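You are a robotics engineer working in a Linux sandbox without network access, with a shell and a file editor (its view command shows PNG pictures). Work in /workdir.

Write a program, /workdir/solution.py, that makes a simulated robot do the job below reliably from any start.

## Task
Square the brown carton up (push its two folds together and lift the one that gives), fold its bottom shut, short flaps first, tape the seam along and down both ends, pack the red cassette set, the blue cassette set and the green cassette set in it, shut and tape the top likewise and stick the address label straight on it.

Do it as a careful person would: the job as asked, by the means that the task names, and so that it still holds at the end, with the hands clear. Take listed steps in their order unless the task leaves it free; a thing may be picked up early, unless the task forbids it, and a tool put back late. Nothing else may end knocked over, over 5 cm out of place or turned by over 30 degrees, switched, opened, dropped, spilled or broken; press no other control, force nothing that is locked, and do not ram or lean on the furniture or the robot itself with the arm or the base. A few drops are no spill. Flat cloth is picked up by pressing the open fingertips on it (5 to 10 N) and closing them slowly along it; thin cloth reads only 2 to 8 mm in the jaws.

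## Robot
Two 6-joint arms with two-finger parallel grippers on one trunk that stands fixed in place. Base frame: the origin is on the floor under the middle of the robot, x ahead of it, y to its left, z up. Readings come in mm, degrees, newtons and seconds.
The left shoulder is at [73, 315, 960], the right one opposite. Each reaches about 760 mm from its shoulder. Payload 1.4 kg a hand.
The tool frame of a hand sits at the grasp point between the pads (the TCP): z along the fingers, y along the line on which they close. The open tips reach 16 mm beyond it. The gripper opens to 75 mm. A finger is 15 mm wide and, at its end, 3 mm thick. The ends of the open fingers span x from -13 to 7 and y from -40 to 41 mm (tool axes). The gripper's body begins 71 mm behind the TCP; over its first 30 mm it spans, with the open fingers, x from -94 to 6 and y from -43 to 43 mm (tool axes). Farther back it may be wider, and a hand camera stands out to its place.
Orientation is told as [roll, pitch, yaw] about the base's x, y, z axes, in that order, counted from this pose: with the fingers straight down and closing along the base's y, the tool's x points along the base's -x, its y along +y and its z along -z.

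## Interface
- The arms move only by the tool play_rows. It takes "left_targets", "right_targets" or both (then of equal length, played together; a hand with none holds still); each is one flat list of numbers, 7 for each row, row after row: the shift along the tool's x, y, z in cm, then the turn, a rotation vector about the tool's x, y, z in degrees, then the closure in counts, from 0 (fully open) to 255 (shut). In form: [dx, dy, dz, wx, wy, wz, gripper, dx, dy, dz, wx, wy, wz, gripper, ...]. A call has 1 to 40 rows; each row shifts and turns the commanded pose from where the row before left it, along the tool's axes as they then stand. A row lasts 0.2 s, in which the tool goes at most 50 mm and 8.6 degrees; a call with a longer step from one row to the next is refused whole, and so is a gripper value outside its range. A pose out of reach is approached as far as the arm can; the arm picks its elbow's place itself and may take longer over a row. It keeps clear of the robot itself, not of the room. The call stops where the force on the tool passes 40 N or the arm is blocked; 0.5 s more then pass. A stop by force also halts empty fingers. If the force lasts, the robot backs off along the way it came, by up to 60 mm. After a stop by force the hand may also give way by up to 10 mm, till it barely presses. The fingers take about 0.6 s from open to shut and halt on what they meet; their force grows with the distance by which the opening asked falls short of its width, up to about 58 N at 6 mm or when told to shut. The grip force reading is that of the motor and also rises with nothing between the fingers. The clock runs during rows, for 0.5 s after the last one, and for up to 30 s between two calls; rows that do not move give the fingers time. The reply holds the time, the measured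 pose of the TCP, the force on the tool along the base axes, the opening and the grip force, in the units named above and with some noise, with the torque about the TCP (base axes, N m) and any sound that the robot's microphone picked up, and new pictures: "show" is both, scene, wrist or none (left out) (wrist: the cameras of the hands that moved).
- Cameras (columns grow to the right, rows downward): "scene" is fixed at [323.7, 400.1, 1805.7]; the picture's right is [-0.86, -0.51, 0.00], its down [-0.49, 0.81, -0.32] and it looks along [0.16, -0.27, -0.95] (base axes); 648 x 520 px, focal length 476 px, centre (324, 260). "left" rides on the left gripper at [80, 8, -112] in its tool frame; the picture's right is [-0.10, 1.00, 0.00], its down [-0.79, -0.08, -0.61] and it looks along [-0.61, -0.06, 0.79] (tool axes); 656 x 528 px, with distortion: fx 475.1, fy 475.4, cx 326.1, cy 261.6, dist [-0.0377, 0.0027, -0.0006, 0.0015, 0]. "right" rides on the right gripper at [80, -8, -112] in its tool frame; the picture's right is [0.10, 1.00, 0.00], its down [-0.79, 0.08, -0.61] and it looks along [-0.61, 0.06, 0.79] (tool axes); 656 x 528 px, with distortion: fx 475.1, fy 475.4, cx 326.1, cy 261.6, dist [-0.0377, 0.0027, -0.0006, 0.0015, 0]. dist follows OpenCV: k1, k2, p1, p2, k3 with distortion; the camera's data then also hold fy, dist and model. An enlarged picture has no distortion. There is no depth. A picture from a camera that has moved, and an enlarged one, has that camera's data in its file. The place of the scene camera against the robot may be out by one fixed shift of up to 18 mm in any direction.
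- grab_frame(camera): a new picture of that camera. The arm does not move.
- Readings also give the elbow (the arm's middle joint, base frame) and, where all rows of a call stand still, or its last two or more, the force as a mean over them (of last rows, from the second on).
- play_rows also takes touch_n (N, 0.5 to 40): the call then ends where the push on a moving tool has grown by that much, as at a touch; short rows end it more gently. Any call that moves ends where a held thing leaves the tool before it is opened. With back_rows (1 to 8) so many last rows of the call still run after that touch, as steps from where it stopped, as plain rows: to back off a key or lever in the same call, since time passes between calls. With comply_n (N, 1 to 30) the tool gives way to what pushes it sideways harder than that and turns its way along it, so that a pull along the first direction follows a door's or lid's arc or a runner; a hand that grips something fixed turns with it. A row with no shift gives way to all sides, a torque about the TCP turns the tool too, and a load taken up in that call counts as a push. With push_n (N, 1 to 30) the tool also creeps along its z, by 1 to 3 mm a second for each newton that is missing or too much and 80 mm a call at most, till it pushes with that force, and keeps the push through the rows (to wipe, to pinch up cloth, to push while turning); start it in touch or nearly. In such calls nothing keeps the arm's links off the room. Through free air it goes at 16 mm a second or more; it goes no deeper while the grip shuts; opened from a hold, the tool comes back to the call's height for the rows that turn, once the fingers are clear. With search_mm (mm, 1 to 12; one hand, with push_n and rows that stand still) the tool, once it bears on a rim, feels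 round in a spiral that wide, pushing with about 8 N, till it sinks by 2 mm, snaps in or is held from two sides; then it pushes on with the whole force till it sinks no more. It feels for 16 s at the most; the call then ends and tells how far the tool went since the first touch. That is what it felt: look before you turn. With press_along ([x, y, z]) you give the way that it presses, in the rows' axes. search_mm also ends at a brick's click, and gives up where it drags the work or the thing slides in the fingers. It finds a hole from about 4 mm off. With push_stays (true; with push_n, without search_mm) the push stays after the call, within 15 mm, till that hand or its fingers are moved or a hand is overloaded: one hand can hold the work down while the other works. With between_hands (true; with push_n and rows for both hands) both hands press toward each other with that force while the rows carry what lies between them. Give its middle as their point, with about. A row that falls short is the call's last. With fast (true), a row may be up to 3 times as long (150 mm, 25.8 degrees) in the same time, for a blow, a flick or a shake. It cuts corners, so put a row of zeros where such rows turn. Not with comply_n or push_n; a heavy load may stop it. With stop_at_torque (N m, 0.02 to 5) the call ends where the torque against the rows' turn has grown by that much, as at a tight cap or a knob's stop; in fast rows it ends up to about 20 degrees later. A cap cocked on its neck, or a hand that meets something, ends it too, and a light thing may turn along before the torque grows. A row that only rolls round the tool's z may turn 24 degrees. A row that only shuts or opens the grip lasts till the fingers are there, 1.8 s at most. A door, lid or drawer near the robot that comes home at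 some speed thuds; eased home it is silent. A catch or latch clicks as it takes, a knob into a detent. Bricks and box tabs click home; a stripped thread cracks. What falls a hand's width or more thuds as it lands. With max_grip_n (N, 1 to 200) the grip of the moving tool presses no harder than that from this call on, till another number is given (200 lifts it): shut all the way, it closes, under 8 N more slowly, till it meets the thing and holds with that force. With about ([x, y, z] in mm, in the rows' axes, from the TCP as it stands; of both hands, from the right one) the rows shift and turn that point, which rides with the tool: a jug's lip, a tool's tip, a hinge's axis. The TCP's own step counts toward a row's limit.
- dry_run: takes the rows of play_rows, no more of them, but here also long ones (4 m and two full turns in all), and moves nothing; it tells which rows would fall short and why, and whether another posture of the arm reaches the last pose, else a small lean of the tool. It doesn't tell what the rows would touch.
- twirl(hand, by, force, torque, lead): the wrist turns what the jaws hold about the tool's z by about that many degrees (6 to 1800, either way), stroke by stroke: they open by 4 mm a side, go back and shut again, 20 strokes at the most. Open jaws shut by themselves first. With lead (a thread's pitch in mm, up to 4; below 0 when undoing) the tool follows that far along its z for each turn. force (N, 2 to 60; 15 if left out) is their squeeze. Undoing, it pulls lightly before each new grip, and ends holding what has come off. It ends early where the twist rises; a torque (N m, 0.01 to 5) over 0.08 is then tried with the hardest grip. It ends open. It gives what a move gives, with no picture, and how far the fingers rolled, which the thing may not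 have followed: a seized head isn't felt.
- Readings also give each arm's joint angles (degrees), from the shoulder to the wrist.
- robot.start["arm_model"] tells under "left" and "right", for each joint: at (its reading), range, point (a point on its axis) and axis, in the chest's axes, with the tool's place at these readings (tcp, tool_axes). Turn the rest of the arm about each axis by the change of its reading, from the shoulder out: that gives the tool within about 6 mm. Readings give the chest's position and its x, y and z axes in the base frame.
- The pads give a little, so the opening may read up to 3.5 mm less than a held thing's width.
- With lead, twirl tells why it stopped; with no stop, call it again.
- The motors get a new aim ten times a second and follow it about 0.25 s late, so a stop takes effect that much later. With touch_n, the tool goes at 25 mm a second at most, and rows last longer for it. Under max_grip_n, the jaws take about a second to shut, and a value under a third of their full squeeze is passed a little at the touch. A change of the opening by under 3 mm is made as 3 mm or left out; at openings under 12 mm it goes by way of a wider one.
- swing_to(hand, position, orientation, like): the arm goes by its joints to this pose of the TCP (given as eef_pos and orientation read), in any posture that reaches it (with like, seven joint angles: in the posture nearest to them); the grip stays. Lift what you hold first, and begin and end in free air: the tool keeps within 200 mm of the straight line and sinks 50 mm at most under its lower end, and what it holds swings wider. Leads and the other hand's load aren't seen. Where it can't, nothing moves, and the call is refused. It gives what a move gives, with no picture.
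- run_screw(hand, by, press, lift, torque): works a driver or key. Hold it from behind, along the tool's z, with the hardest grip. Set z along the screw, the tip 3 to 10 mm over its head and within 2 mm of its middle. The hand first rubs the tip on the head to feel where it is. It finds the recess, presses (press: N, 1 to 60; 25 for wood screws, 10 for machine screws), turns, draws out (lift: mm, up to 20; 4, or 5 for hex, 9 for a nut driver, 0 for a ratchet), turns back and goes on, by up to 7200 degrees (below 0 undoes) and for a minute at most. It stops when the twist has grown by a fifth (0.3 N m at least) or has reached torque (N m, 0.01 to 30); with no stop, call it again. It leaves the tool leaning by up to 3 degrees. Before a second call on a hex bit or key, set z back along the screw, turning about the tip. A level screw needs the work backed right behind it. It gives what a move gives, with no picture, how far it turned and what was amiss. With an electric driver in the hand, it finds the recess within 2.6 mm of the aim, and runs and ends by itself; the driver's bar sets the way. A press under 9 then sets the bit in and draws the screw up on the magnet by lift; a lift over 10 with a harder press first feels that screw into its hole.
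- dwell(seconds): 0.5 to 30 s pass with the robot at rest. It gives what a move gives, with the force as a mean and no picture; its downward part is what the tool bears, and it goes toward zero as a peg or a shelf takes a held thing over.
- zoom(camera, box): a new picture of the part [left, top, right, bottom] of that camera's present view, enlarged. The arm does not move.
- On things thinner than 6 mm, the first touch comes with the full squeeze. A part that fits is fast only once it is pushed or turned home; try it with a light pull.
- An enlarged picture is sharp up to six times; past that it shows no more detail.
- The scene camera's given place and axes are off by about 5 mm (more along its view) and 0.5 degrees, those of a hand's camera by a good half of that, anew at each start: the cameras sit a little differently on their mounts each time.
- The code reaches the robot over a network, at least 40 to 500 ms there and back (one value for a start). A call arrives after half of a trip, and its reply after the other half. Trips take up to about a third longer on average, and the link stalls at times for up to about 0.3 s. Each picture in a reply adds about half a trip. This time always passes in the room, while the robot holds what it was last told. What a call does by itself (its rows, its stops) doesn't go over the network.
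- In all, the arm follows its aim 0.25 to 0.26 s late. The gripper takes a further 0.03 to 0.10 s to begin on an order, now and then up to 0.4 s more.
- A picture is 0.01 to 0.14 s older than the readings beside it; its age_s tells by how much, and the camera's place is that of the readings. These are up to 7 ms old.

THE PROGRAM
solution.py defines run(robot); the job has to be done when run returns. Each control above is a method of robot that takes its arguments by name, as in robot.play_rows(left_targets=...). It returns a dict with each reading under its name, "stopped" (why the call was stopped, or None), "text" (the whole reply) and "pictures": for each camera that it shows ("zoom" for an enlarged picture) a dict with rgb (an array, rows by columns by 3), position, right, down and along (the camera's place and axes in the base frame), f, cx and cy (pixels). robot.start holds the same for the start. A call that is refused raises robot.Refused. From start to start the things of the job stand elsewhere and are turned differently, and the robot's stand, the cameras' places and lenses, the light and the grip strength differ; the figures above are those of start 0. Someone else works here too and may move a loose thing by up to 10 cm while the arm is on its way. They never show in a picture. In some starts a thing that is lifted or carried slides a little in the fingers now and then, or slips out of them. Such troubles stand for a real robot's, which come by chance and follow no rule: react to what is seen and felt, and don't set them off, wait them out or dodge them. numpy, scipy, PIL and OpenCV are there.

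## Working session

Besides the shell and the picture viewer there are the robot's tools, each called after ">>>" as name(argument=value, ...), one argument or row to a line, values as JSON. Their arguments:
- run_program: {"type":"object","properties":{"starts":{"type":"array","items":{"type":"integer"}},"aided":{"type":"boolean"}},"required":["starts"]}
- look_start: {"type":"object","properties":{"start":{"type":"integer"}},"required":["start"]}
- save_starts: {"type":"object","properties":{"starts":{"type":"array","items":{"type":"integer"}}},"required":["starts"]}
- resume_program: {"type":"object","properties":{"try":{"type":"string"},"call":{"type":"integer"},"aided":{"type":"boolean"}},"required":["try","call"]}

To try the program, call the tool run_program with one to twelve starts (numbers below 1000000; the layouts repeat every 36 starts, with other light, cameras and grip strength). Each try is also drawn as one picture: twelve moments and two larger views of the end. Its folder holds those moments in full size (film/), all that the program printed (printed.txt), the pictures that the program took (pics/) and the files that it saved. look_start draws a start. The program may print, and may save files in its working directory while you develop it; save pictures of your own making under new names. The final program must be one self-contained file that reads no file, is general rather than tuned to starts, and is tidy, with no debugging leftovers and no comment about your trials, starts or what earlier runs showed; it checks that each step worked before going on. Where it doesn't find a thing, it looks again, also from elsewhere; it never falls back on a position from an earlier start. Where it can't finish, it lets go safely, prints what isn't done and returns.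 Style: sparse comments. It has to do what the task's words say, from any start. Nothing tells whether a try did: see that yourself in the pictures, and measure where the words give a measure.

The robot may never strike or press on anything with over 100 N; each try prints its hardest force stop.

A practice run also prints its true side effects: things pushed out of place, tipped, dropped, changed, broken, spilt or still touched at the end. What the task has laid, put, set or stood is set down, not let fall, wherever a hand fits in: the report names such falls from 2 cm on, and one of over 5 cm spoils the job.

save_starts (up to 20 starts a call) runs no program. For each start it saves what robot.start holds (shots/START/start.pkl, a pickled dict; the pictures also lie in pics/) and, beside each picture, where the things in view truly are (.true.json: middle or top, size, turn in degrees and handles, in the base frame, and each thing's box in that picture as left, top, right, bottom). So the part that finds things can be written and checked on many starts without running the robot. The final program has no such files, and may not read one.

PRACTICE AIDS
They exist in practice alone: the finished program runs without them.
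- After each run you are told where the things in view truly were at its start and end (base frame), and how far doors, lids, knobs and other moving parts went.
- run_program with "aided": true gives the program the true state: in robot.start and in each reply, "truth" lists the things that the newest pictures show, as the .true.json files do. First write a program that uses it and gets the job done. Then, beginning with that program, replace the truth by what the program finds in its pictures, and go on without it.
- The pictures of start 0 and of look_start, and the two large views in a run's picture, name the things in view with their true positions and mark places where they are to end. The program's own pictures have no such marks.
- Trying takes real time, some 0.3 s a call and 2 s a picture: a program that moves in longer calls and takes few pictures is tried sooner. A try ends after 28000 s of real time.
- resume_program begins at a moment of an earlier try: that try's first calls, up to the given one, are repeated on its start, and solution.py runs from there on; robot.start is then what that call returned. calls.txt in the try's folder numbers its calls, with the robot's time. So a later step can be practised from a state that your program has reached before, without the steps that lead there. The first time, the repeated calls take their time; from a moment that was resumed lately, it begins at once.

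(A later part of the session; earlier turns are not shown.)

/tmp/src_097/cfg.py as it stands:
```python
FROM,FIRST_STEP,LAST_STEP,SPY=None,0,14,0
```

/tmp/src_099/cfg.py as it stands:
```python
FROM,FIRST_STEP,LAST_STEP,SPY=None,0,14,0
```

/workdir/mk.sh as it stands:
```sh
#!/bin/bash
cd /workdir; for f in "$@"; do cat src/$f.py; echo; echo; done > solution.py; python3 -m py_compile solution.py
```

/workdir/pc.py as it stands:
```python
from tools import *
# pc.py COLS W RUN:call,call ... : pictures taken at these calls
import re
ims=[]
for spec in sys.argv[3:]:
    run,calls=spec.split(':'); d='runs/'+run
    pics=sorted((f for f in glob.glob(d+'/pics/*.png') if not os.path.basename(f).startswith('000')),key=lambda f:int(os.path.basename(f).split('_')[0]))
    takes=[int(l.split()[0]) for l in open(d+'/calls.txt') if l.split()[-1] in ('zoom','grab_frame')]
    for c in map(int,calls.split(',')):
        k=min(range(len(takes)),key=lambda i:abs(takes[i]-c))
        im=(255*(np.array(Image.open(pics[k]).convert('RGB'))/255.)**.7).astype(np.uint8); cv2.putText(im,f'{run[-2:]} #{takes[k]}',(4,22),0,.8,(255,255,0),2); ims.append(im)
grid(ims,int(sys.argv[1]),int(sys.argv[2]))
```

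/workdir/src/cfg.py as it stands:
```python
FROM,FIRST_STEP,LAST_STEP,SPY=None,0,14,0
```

View /tmp/ends105.png

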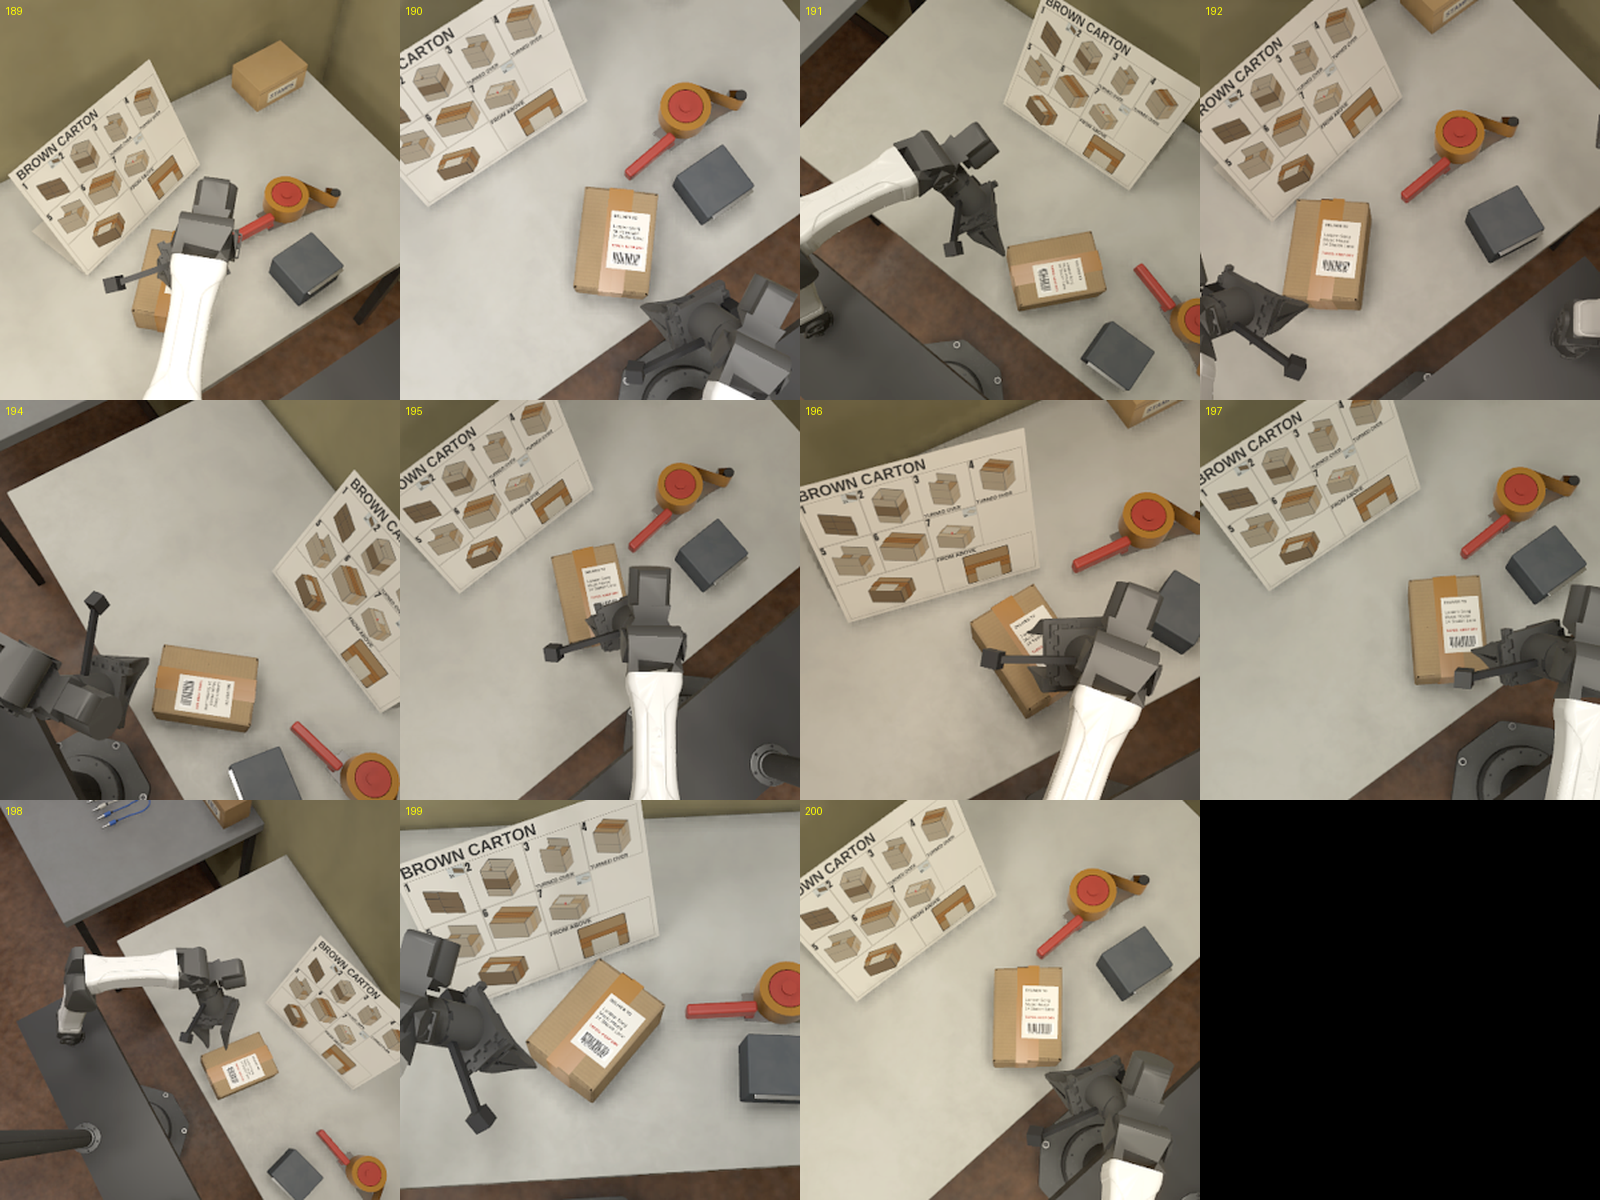

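```bash
cd /workdir && sed -n 700,730p runs/105_start193/calls.txt | tr '\n' ';'; python3 pc.py 4 400 105_start193:716,720,724,739,741,742,743,744,748,750,751,766,769,771,789,796; grep -n "^def fold_short" -A75 solution.py
```

```text
700 1252.7 s play_rows;701 1255.2 s play_rows;702 1256.2 s dwell;703 1256.3 s grab_frame;704 1257.5 s dwell;705 1257.6 s grab_frame;706 1257.8 s zoom;707 1262.1 s play_rows;708 1265.6 s play_rows;709 1267.4 s play_rows;710 1270.3 s play_rows;711 1273.6 s play_rows;712 1274.7 s dwell;713 1274.7 s grab_frame;714 1275.9 s dwell;715 1276.0 s grab_frame;716 1276.1 s zoom;717 1279.1 s play_rows;718 1281.2 s play_rows;719 1282.3 s dwell;720 1282.3 s grab_frame;721 1283.5 s dwell;722 1283.6 s grab_frame;723 1283.7 s zoom;724 1285.5 s play_rows;725 1288.7 s play_rows;726 1289.5 s play_rows;727 1290.3 s play_rows;728 1292.3 s play_rows;729 1293.1 s play_rows;730 1293.9 s play_rows;2233:def fold_short(b, again):
2234-    """Pushes both short flaps flat; the right hand stays on them. Returns whether the carton stayed in its place."""
2235-    a, box = b.a, b.box
2236-    length = box.axes[:, 0]
2237-    _, paths = straddle_plan(a, box, b.blocks('carton'), again)
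2238-    a.travel_both({s: shifted(s, path[0], path[0][1][:, 2] * -50) for s, path in paths.items()}, (75, 75), parts(b))
2239-    if b.box_moved():
2240-        return False
2241-    a.play({s: glide(a.aim[s], path[0], 15) for s, path in paths.items()})
2242-    a.work(paths)
2243-    for _ in range(4):
2244-        off = (a.point('right') - box.middle) @ length + 1
2245-        if abs(off) < 2:
2246-            break
2247-        a.shift('right', -length * off, speed=4)
2248-    felt = (a.point('left') - box.middle) @ (length + Z) > -22
2249-    a.shift('left', Z * 15 - length * 15, speed=8)
2250-    a.shift('left', Z * 10 - length * 50)
2251-    b.set_box(box.but(folds=(97, 97, *box.folds[2:])))
2252-    if felt or not b.box_moved():
2253-        return True
2254-    a.move('right', *shifted('right', a.aim['right'], Z * 50), speed=12)
2255-    return False
2256-
2257-
2258-def fold_long(b, straddled):
2259-    """The left hand folds one long flap over the short ones and holds it while the right hand folds the other."""
2260-    a, box, blocks = b.a, b.box, b.blocks('carton')
2261-    across = box.axes[:, 1]
2262-    _, ps, Rs, bends = first_plan(a, box, blocks)
2263-    pinch(b, 'left', ps[0], Rs[0])
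2264-    path, (low, high) = bearing_down('left', ps, Rs), np.searchsorted(bends, (42, 66))
2265-    a.play({'left': path[:low + 2]})
2266-    if straddled:
2267-        a.shift('right', Z * 25 - across * 3, speed=8)
2268-        a.move('right', *shifted('right', a.aim['right'], Z * 64 - across * 27))
2269-    a.work({'left': path[low + 2:] + path[-1:] * 35 + path[high:][::-1]})
2270-    b.set_box(box.but(folds=(85, 85, 39, box.folds[3])))
2271-    angles = vec(-18, -8, 0, 7, 15, 22, 27, 32, 36, 41, 46, 52, 60, 69, 78, 86) + min(0, box.folds[3]) * np.linspace(1, 0, 16)
2272-    yielding_at = np.interp(angles, (31, 51), (high, low)).round().astype(int)
2273-    tips, forces, axes = second_plan(a, box, blocks, angles, (ps[yielding_at], Rs[yielding_at]))
2274-    pushing = tip_path('right', tips, forces, axes)
2275-    a.closure['right'] = 255
2276-    a.travel('right', *pushing[0], parts(b))
2277-    holding_back = [braced('left', ps[i], Rs[i], -Z * 2 - f * (0.85, 0.85, 0), np.zeros(3)) for i, f in zip(yielding_at, forces)]
2278-    a.work({'right': pushing + pushing[-1:] * 15, 'left': holding_back})
2279-    a.play({'right': list(zip(tips - axes @ TIP, axes))[:3:-1], 'left': holding_back[:-4:-1] + path[low:low + 1]})
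2280-    unpinch(a, 'left', ps[max(low - 1, 0)], Rs[max(low - 1, 0)])
2281-    a.shift('right', Z * 40 - across * 20)
2282-
2283-
2284-def see_flaps(b):
2285-    states = (85, 85, 39, 44), (85, 85, 30, 0), (55, 55, 10, 10), (15, 15, 0, 0)
2286-    b.see_box((10, 5, 1 + 3 * (b.box.under.max() < 45), 12), [b.box.but(folds=f) for f in states])
2287-
2288-
2289-def shut(b):
2290-    """Folds the upper end's flaps in, the short ones first, till the long ones stay leaning over them."""
2291-    for attempt in range(6):
2292-        if b.box.folds[2:].min() > 28:
2293-            return
2294-        trapped = b.box.folds[2:].max() > 25
2295-        if not trapped:
2296-            square(b)
2297-        elif first_plan(b.a, b.box, b.blocks('carton'))[0] < 0:
2298-            bring_box(b, b.spot)
2299-        if trapped or fold_short(b, attempt > 0):
2300-            fold_long(b, not trapped)
2301-            b.set_box(b.box.but(folds=(85, 85, 39, 44)))
2302-        see_flaps(b)
2303-    raise Trouble('the flaps do not stay folded')
2304-
2305-
2306-ROLLER = vec(141, -51.5, 0)
2307-GUN_BALLS = np.array([(0, 0, z, 13) for z in (-16, 0, 16)] + [(x, 31.5, 0, 15) for x in (-175, -225, -255, -282)]
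2308-                     + [(-106 + 28 * cos(t), 60 + 28 * sin(t), 0, 30) for t in range(0, 360, 45)]
```

View /tmp/m.png

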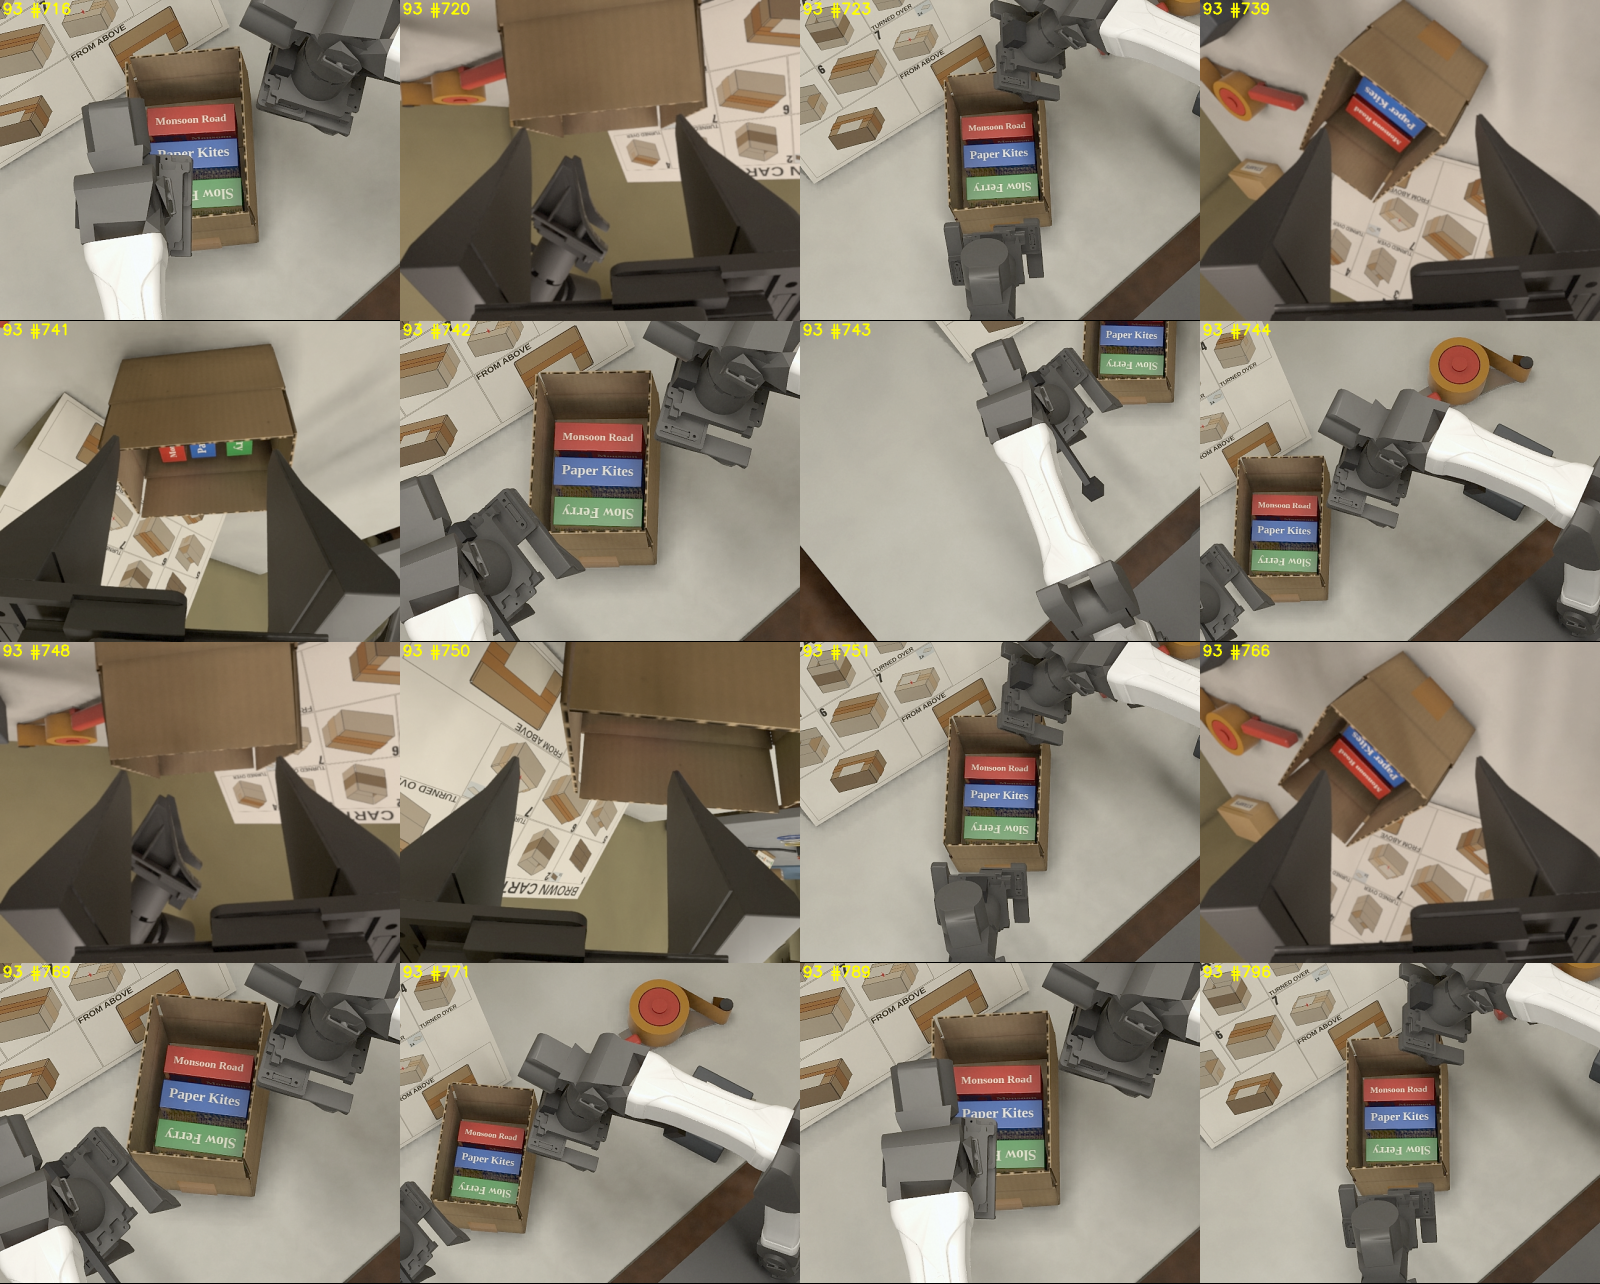

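```bash
cd /workdir; grep -n "    def work" -A32 solution.py; grep -n "^def straddle_plan" -B48 -A32 solution.py; sed -n 3135,3172p solution.py
```

```text
924:    def work(self, paths, **options):
925-        if self.play(paths, **options) and self.reply['stopped']:
926-            raise Blocked('a hand is held up at its work')
927-
928-    def follow(self, side, path, **options):
929-        """Plays a path through free air, and makes up for it if the arm then stands off its aim."""
930-        self.trim[side] = np.zeros(6)
931-        stopped = self.play({side: path}, **options)
932-        if not stopped and np.abs(self.posture(side) - self.joints(side)).max() > (1.6 if self.weight[side] is None else 4):
933-            self.command[side] = self.borne(side, *self.pose(side))
934-            stopped = self.play({side: path[-1:] * 2})
935-        return stopped
936-
937-    def level(self, side):
938-        """In free air: trims the joints until they read as they are meant to."""
939-        for _ in range(2):
940-            self.trim[side] = self.trim[side] + self.posture(side) - self.joints(side)
941-            self.play({side: [self.aim[side]] * 2})
942-
943-    def move(self, side, p, R=None, speed=30.0, turn=6.0, about=None, rest=0, **options):
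944-        goal = (np.array(p, float), self.aim[side][1] if R is None else R)
945-        return self.play({side: glide(self.aim[side], goal, speed, turn, about) + [goal] * rest}, **options)
946-
947-    def shift(self, side, d, **options):
948-        return self.move(side, self.aim[side][0] + d, **options)
949-
950-    def grip(self, side, width, **options):
951-        self.closure[side] = counts(width)
952-        self.play({side: [self.aim[side]]}, **options)
953-        return self.opening(side)
954-
955-    def hold(self, side, balls, weight=0.0, at=None):
956-        """Notes what the hand carries: balls round it, and its weight and where that acts, in the tool's axes."""
2142-CREASE = 160.0, 390.0
2143-FAR, NEAR, FIRST, SECOND = FLAPS
2144-FAR_FINGER = vec(0, -39, 16)
2145-
2146-
2147-def poke(box, flap, angles, radius, along):
2148-    """Where a fingertip bears on a flap at these angles, and the force that it takes."""
2149-    angles = np.asarray(angles, float)
2150-    push = -box.flap_axes(flap, angles)[..., 0] * (CREASE[flap[0]] / radius * np.clip(angles / 15, 0, 1))[:, None]
2151-    return box.on_flap(flap, angles, radius, along, 4), push
2152-
2153-
2154-def tip_path(side, tips, forces, Rs, at=TIP):
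2155-    return [braced(side, t - R @ at, R, f, at) for t, f, R in zip(tips, forces, np.broadcast_to(Rs, (len(tips), 3, 3)))]
2156-
2157-
2158-def tip_plan(a, side, tips, Rs, blocks, touched, width=0, at=TIP, other=False):
2159-    Rs = repeated(Rs, len(tips)) if Rs.ndim == 3 else Rs
2160-    ps = tips - Rs @ at
2161-    return a.score(side, ps, Rs, width, blocks, touched, other), ps, Rs
2162-
2163-
2164-def carton_parts(box):
2165-    return [box.body(False)] + [box.flap(f) for f in FLAPS]
2166-
2167-
2168-def parts(b):
2169-    """The things on the table, with the carton as its body and its four flaps."""
2170-    return b.blocks('carton') + carton_parts(b.box)
2171-
2172-
2173-def pinch(b, side, p, R):
2174-    b.a.closure[side] = counts(36)
2175-    b.a.reach(side, p - R[:, 2] * 60, R, parts(b))
2176-    b.a.move(side, p, R, speed=15)
2177-    b.a.grip(side, 0, max_grip_n=30)
2178-
2179-
2180-def unpinch(a, side, p, R):
2181-    a.move(side, p, R, speed=8)
2182-    a.grip(side, 22)
2183-    a.shift(side, -R[:, 2] * 60, speed=15)
2184-
2185-
2186-def bearing_down(side, ps, Rs):
2187-    return [braced(side, p, R, -Z * 2, np.zeros(3)) for p, R in zip(ps, Rs)]
2188-
2189-
2190:def straddle_plan(a, box, blocks, again=False):
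2191-    """The open left hand leads the near short flap down; the open right hand follows on the far one and spans both.
2192-
2193-    The two pushes have to balance, or the light carton slides. A far flap that has been bent before gets a shorter lever."""
2194-    length, across = box.axes.T[:2]
2195-    lead = vec(-12, 0, 8, 15, 22, 30, 38, 45, 52, 60, 70, 80, 90, 100, 100, 100, 100)
2196-    trail = vec(-12, 0, 9, 18, 27, 35, 42, 47, 51, 55, 58, 60, 62, 65, 76, 87, 97)
2197-    near_lever = np.interp(lead, (5 + 25 * again, 85), (61 + 3 * again, 42))
2198-    far_lever = np.interp(trail, (0, 45), (62.5 - 5.5 * again, 62.5))
2199-    ways = {'left': (*poke(box, NEAR, lead, near_lever, 0), frame(length * sin(54) - Z * cos(54), across), TIP),
2200-            'right': (*poke(box, FAR, trail, far_lever, -25), rot(length, np.interp(trail, (0, 97), (35, 17))) @ frame(-Z, -length), FAR_FINGER)}
2201-    around = blocks + [box.flap(f) for f in LONG]
2202-    score = min(tip_plan(a, s, tips, np.broadcast_to(Rs, (1, len(tips), 3, 3)), around, [], 75, at)[0][0] for s, (tips, _, Rs, at) in ways.items())
2203-    return score, {s: tip_path(s, *way) for s, way in ways.items()}
2204-
2205-
2206-def first_plan(a, box, blocks):
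2207-    """The best way for the left hand to pinch the first long flap's near end and fold it: score, positions, axes and the flap's angles.
2208-
2209-    Low over the table the wrist has more room if the fingers dip against the flap, which a light carton bears less well."""
2210-    box, t = box.but(folds=(95, 95, *box.folds[2:])), np.linspace(0, 1, 13)
2211-    dip, along, radius, lean, last = np.array(list(itertools.product((0, 6, 12), (82, 88, 93), (56, 46), (70, 76), (75, 70))), float).T[..., None]
2212-    angles = min(box.folds[2], 40) + (last - min(box.folds[2], 40)) * t
2213-    ps, Rs = box.on_flap(FIRST, angles, radius, along), box.flap_axes(FIRST, angles) @ rot(X, 180 - lean) @ rot(Z, -90) @ rot(X, dip * t)
2214-    around, near = blocks + [box.flap(SECOND)], [box.body(False)] + [box.flap(f) for f in SHORT]
2215-    score = np.minimum(a.score('left', ps[:, ::3], Rs[:, ::3], 6, around, near, False), a.score('left', *approach(ps, Rs), 36, around + near, other=False))
2216-    awkward = (75 - last) / 4 + (along > 90) * 1.5 + dip * (0.15 if box.under.min() > 45 else 0.5)
2217-    return best_path((np.minimum(score, 7) - awkward[:, 0], ps, Rs, angles))
2218-
2219-
2220-def second_plan(a, box, blocks, angles, left):
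2221-    """The path on which the shut right hand pushes the second long flap, as near the left hand's poses as leaves room, and its forces."""
2222-    leans, options = hands(bearing(box.axes[:, 1]) + vec(0, 15, 30), (30, 42), (0, 30)), []
def look_again(b):
    if b.opening is None:
        return
    if is_lying(b.box):
        see_lying(b, b.box.shear, 2, 30, 60)
    else:
        see_flaps(b)
    glance(b)


def attempt(b, *actions):
    """Does the actions in turn; returns what went wrong, or None."""
    try:
        for action in actions:
            action(b)
    except Exception as trouble:
        return trouble
    return None


def run(robot):
    b = Bench(robot)
    for i, (name, step) in enumerate(STEPS):
        print(f'{b.a.reply["time"]:.0f} s: {name}')
        trouble = attempt(b, step)
        for last in (False, False, True):
            if trouble is None:
                break
            if last or isinstance(trouble, Slipped):
                b.label_held = None
            attempt(b, let_go)
            if last:
                print(f'Stopped because {trouble}. Not done: ' + '; '.join(left for left, _ in STEPS[i:]))
                return
            print(f'Trying again because {trouble}.')
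            trouble = attempt(b, look_again, step)
    print('The carton is packed, taped and labelled.')
```

```bash
cd /workdir && python3 pc.py 2 800 105_start193:722,723,750,751 ; grep -n "^def square" -A30 solution.py;  grep -n "    def box_moved" -A28 solution.py
```

```text
2108:def square(b):
2109-    """Works the standing tube's creases until it stays square, and takes it to the work spot."""
2110-    a, over = b.a, {1: 140.0, -1: 46.0}
2111-    for _ in range(7):
2112-        box, blocks = b.box, b.blocks('carton')
2113-        way = 1 if box.shear < 90 else -1
2114-        off = abs(box.shear - 90) > 4.5 and box.under.max() < 45
2115-        if not off and at_spot(box, b.spot):
2116-            return
2117-        far, home = over[way] if off else None, b.standing if off else b.spot
2118-        tracks = [tube_track(box, box, far, goal) for goal in toward(box, b.spot, (1, 0.5, 0) if off else (1, 0.7, 0.4))]
2119-        track, score = first_good(tracks + [tube_track(box, home, far, home)], [lambda track: squaring_plan(a, track, blocks)[0]], 3)
2120-        plan = squaring_plan
2121-        if score < 0:
2122-            tracks, plan, off = [tube_track(box, goal, None, goal) for goal in toward(box, home)], carrying_by_flap, False
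2123-            track = first_good(tracks, [lambda track: plan(a, track, blocks)[0]], 3)[0]
2124-        score, plans = plan(a, track, blocks)
2125-        a.travel_both({s: parked(s) for s in SIDES} | {s: (ps[0], Rs[0]) for s, (ps, Rs) in plans.items()}, (38, 38), parts(b))
2126-        if b.box_moved(plans):
2127-            b.see_box((12, 6, 3, 4))
2128-            continue
2129-        a.play({s: glide(a.aim[s], (ps[1], Rs[1]), 15) + [(ps[1], Rs[1], 255)] for s, (ps, Rs) in plans.items()}, max_grip_n=30)
2130-        a.play({s: list(zip(ps, Rs))[1:-1] for s, (ps, Rs) in plans.items()})
2131-        a.play({s: [(ps[-2], Rs[-2], counts(36))] + glide(a.aim[s], (ps[-1], Rs[-1]), 15) for s, (ps, Rs) in plans.items()})
2132-        b.set_box(track[-1])
2133-        over[way] += off * np.clip(90 - b.see_box((6, 4, 6, 4)).shear, -10, 10)
2134-    if abs(b.box.shear - 90) > 8:
2135-        raise Trouble('the carton does not stay square')
2136-
2137-
2138-def at_spot(box, spot):
1322:    def box_moved(self, sides=SIDES):
1323-        """With hands about to touch the carton: whether it is no longer where it was seen. If so, they back off."""
1324-        a, box = self.a, self.box
1325-        views = [self.e.hand(s) for s in sides] + [self.e.scene(box.middle, 520)]
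1326-        model = lambda k: box.but(middle=box.middle + k[:3], axes=rot(Z, k[3]) @ box.axes).plates()
1327-        off, support, length = fit(model, (0, 0, 0, 0), (4, 4, 2, 1.5), views, 'card', self.solids('carton'), 10)
1328-        moved = length > 100 and (support < 0.5 or norm(off * (1, 1, 0, 1)) > 8)
1329-        if moved:
1330-            a.play({s: glide(a.aim[s], shifted(s, a.aim[s], Z * 40)) for s in sides})
1331-        return moved
1332-
1333-    def get_bearings(self):
1334-        self.surveyed, marks = self.e.survey()
1335-        self.table, self.things['leaflet'] = find_table(self.surveyed), find_leaflet(marks)
1336-
1337-    def take_stock(self):
1338-        views, behind = self.surveyed, self.solids('carton', 'gun', 'feeder', *ORDER)
1339-
1340-        def found(name, find):
1341-            for x, y in ((350, 300), (350, -300), (550, 450), (550, -450), (450, 0), (450, 0)):
1342-                pose = find()
1343-                if pose is not None:
1344-                    return pose
1345-                side = 'left' if y >= 0 else 'right'
1346-                views.append(self.e.look(side, vec(x, y, TABLE), self.blocks() + [UNKNOWN], 0, 66, 480))
1347-            raise Trouble(f'the {name} is not to be seen')
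1348-
1349-        flat = found('carton', lambda: find_flat(views, behind))
1350-        self.set_gun(found('tape gun', lambda: find_gun(views, behind)))
```

View /tmp/m.png

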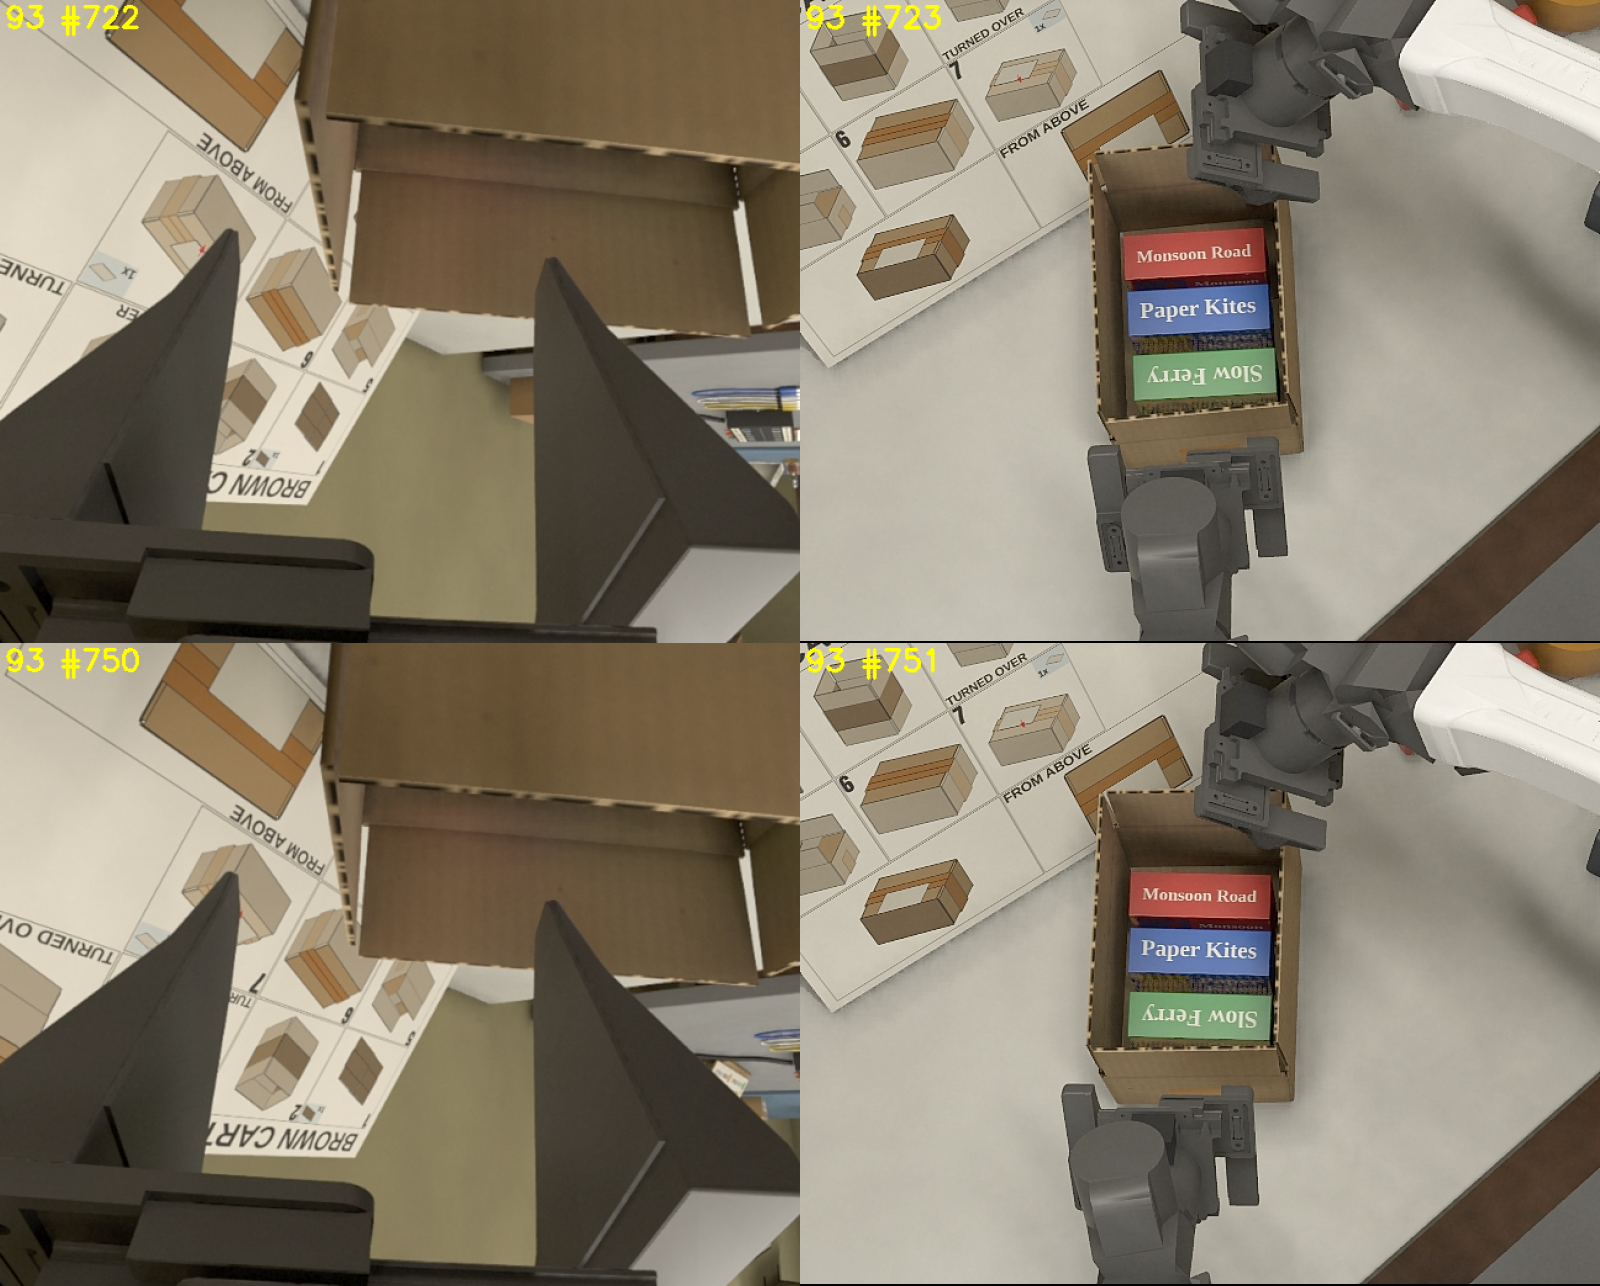

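```bash
cd /workdir; grep -n "^def tube_track" -A62 solution.py; grep -n "    def flap_axes" -B14 -A22 solution.py; grep -n "^def best_path\|^def approach\|^def hands\|^def repeated\|^def let_go\|^def best_pair" -A12 solution.py; cat mk3.sh; ls -d runs/10[0-4]*; grep checkpoint runs/100_start180/log.txt runs/100_start188/log.txt | grep " 10 \| 9 "
```

```text
2059:def tube_track(box, via, far, goal):
2060-    """The tube's states as it goes to via, is sheared to far and back to square there, and goes on to the goal."""
2061-    leg = lambda c, end: [c.but(middle=p, axes=R) for p, R in glide((c.middle, c.axes), (end.middle, end.axes), 15, 4)]
2062-    track = [box] + leg(box, via)
2063-    if far:
2064-        track += [track[-1].but(shear=angle) for angle in (*np.linspace(box.shear, far, 13)[1:], *[far] * 12, *np.linspace(far, 90, 11))]
2065-    return track + leg(track[-1], goal)
2066-
2067-
2068-def flap_paths(a, side, flap, track, blocks):
2069-    """Scores and paths for a hand that comes down on a long flap of the standing tube and takes it along the track."""
2070-    along, lean, roll = np.array(list(itertools.product((-70, -45, -20, 0, 20, 45, 70), range(-70, 71, 10), (90, -90))), float).T
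2071-    states = [(track[0], track[0].folds[FLAPS.index(flap)], radius) for radius in (96, 46)] + [(c, 0, 46) for c in track[1:]] + [(track[-1], 0, 96)]
2072-    ps = np.stack([c.on_flap(flap, angle, radius, along) for c, angle, radius in states], 1)
2073-    Rs = np.array([c.flap_axes(flap, angle) for c, angle, _ in states]) @ (rot(X, 180 + lean) @ rot(Z, roll))[:, None]
2074-    checked = np.linspace(2, len(states) - 1, 8).astype(int)
2075-    score = np.minimum(a.score(side, ps[:, :2], Rs[:, :2], 40, blocks + [track[0].flap(f) for f in SHORT], [track[0].flap(flap)], False), 11)
2076-    best = np.argsort(np.abs(along) / 50 - np.minimum(score, inverse(side, ps, Rs)[1].min(1)))[:48]
2077-    score = np.minimum(score[best], a.score(side, ps[best][:, checked], Rs[best][:, checked], 10, blocks, other=False))
2078-    return score - np.abs(along[best]) / 50, ps[best], Rs[best]
2079-
2080-
2081-def squaring_plan(a, track, blocks):
2082-    return a.pair({s: flap_paths(a, s, flap, track, blocks) for s, flap in zip(SIDES, LONG)}, (36, 36), 24)
2083-
2084-
2085-def carrying_by_flap(a, track, blocks):
2086-    """One hand lifts the tube by a long flap and takes it along the track."""
2087-    track = track[:1] + [box.but(middle=box.middle + Z * 22) for box in track] + track[-1:]
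2088-    options = [(best_path(flap_paths(a, s, flap, track, blocks)), s) for s in SIDES for flap in LONG]
2089-    (score, ps, Rs), side = max(options, key=lambda option: option[0][0])
2090-    return score, {side: (ps, Rs)}
2091-
2092-
2093-def standing_place(b):
2094-    """Where the tube is best stood up, so that both hands get at its flaps while it is still slanted."""
2095-    blocks, spot = b.blocks('carton', *ORDER), place_of(b.spot)
2096-    places = sorted(itertools.product(range(410, 491, 20), range(-90, 61, 25), range(-40, -4, 10)),
2097-                    key=lambda p: norm((p - 0.75 * vec(425, -40, -17) - 0.25 * spot) * (1, 0.7, 2)))
2098-
2099-    def room(box):
2100-        rim = outline(Block((*box.middle[:2], TABLE + 30), box.axes, box.body().size))
2101-        return min(inside(b.table, box.middle) / 3 - 22, gap(rim, blocks[1:]) - 25)
2102-
2103-    place, _ = first_good((Carton((x, y, TABLE + 119), yaw, 50) for x, y, yaw in places),
2104-                              (room, lambda box: squaring_plan(b.a, tube_track(box, box, 140, box), blocks)[0]), 7)
2105-    return place
2106-
2107-
2108-def square(b):
2109-    """Works the standing tube's creases until it stays square, and takes it to the work spot."""
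2110-    a, over = b.a, {1: 140.0, -1: 46.0}
2111-    for _ in range(7):
2112-        box, blocks = b.box, b.blocks('carton')
2113-        way = 1 if box.shear < 90 else -1
2114-        off = abs(box.shear - 90) > 4.5 and box.under.max() < 45
2115-        if not off and at_spot(box, b.spot):
2116-            return
2117-        far, home = over[way] if off else None, b.standing if off else b.spot
2118-        tracks = [tube_track(box, box, far, goal) for goal in toward(box, b.spot, (1, 0.5, 0) if off else (1, 0.7, 0.4))]
2119-        track, score = first_good(tracks + [tube_track(box, home, far, home)], [lambda track: squaring_plan(a, track, blocks)[0]], 3)
2120-        plan = squaring_plan
2121-        if score < 0:
446-        self.folds, self.under = np.array(folds, float), np.array(under, float)
447-
448-    def but(self, **changes):
449-        return Carton(**{**vars(self), **changes})
450-
451-    def at(self, *local):
452-        return self.middle + self.axes @ vec(*local)
453-
454-    def wall(self, flap):
455-        """The middle of a wall (axis, sign) and its outward normal."""
456-        (axis, sign), c, s = flap, cos(self.shear), sin(self.shear)
457-        out = self.axes @ (Y if axis else vec(s, -c, 0)) * sign
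458-        return self.at(*(vec(c, s, 0) * WIDTH if axis else X * LENGTH) * sign / 2) + 2 * out, out
459-
460:    def flap_axes(self, flap, angle, end=1):
461-        """Outward, along the crease and toward the free edge, for a flap folded in by angle."""
462-        out, up = self.wall(flap)[1], self.axes[:, 2] * end
463-        crease = np.cross(up, out)
464-        return rot(crease, -np.asarray(angle, float)) @ np.column_stack([out, crease, up])
465-
466-    def on_flap(self, flap, angle, radius, along=0.0, off=0.0, end=1):
467-        hinge = self.wall(flap)[0] + self.axes[:, 2] * (44, 48)[flap[0]] * end
468-        local = np.stack(np.broadcast_arrays(off, along, radius), -1)[..., None]
469-        return hinge + (self.flap_axes(flap, angle, end) @ local)[..., 0]
470-
471-    def flap(self, flap, angle=None, end=1):
472-        angle = (self.folds if end > 0 else self.under)[FLAPS.index(flap)] if angle is None else angle
473-        middle = self.on_flap(flap, angle, FLAP / 2, end=end)
474-        return Block(middle[..., None, :] if np.ndim(angle) else middle, self.flap_axes(flap, angle, end), (3, (134, 196)[flap[0]], FLAP))
475-
476-    def walls(self):
477-        return [Block(self.wall(f)[0], self.flap_axes(f, 0), ((3, WIDTH, 88), (3, LENGTH, DEPTH))[f[0]]) for f in FLAPS]
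478-
479-    def plates(self):
480-        return self.walls() + [self.flap(f, end=end) for end in (1, -1) for f in FLAPS]
481-
482-    def body(self, flaps=True):
258:def hands(azimuths, tilts, rolls):
259-    return hand(*np.array(list(itertools.product(azimuths, tilts, rolls)), float).T)
260-
261-
262-def easel(foot, yaw, width=425.0):
263-    """The leaning leaflet and its stand; foot is the middle of its lower edge, which runs along yaw."""
264-    back = np.cross(heading(yaw), Z)
265-    back *= np.sign(back[0])
266-    axes = frame(Z * cos(30) + back * sin(30), back)
267-    return Block(vec(*foot[:2], TABLE) + axes @ vec(0, 60, 140), axes, (width, 125, 325))
268-
269-
270-# Hue, half its width, least and most saturation, least and most brightness, all against the table's grey.
--
792:def repeated(Rs, count):
793-    return np.repeat(Rs[:, None], count, 1)
794-
795-
796-def first_good(options, tests, enough):
797-    """The first option that scores enough in all the tests, else the one that does best; and its score."""
798-    chosen, best = None, -np.inf
799-    for option in options:
800-        score = enough
801-        for test in tests:
802-            if score > best:
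803-                score = min(score, test(option))
804-        if score > best:
--
1980:def approach(ps, Rs, backs=(60, 30, 0)):
1981-    """The poses by which the hand comes in along its fingers to the first pose of each path."""
1982-    return ps[:, :1] - np.outer(backs, (1, 1, 1)) * Rs[:, :1, :, 2], repeated(Rs[:, 0], len(backs))
1983-
1984-
1985:def best_path(plan):
1986-    return [x[np.argmax(plan[0])] for x in plan]
1987-
1988-
1989-def standing_plan(a, box, spot, blocks):
1990-    """Score, path and hand for pinching the lying carton's upper bottom flap, turning it up and taking it over spot."""
1991-    flap, t, options = (1, 1), np.linspace(0, 1, 25), []
1992-    pitch, on = np.minimum(90, 144 * t), np.clip(1.5 * t - 0.4, 0, 1)
1993-    middles = box.middle + np.outer(on, spot.middle - box.middle)
1994-    middles[:, 2] = TABLE + 74 * cos(pitch) + 120 * sin(pitch) + np.minimum(25, 100 * t)
1995-    along, lean, roll = np.array(list(itertools.product((-50, -25, 0, 25, 50), range(-50, 51, 10), (90, -90))), float).T
1996-    for side, bend in itertools.product(SIDES, (25, 35)):
1997-        swing = wrap(bearing(spot.axes[:, 0]) - bearing(box.axes[:, 0]) + 90 + 90 * SIGN[side])
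--
3116:def let_go(b):
3117-    """Sets down what the hands hold, except the label, takes them off the carton and parks them."""
3118-    a = b.a
3119-    sides = SIDES if b.label_held is None else ['left']
3120-    for side in sides:
3121-        if side == 'right' and a.weight[side] is not None:
3122-            a.shift(side, Z * 60)
3123-            put_gun_back(b)
3124-        if a.load[side] is not None:
3125-            a.feel(side, -Z, 220)
3126-            a.hold(side, None)
3127-        a.move(side, *a.pose(side))
3128-        if a.point(side)[2] < TABLE + 250:
#!/bin/bash
# mk3.sh LAST_STEP [RUN CKPT [extra part]] : dev build; prints the call to resume from
cd /workdir; P="kin space cam calib box see find motion eyes bench carry flat erect shut tape turn pack label main dbg"
for p in $P; do touch src/$p.py; done
if [ -n "$2" ] && [ "$2" != - ]; then f=$(ls -d /workdir/runs/$2*| head -1)/ck_$3.pkl; n=${FIRST:-$(( ${3//[!0-9]/} + 1 ))}; python3 -c "import pickle;print('resume','$f',pickle.load(open('$f','rb'))['call'])"; echo "FROM,FIRST_STEP,LAST_STEP,SPY='$f',$n,$1,${SPY:-1}" > src/cfg.py
else echo "FROM,FIRST_STEP,LAST_STEP,SPY=None,0,$1,${SPY:-1}" > src/cfg.py; fi
./mk.sh $P cfg $4
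runs/100_start180
runs/100_start181
runs/100_start182
runs/100_start188
runs/101_start182
runs/102_start182
runs/103_start182
runs/104_start182
runs/100_start180/log.txt:== checkpoint 9 call 487 t 865.5 cpu 91.8
runs/100_start180/log.txt:== checkpoint 10 call 571 t 1008.4 cpu 97.1
runs/100_start188/log.txt:== checkpoint 9 call 585 t 954.1 cpu 161.8
runs/100_start188/log.txt:== checkpoint 10 call 670 t 1084.0 cpu 169.7
```

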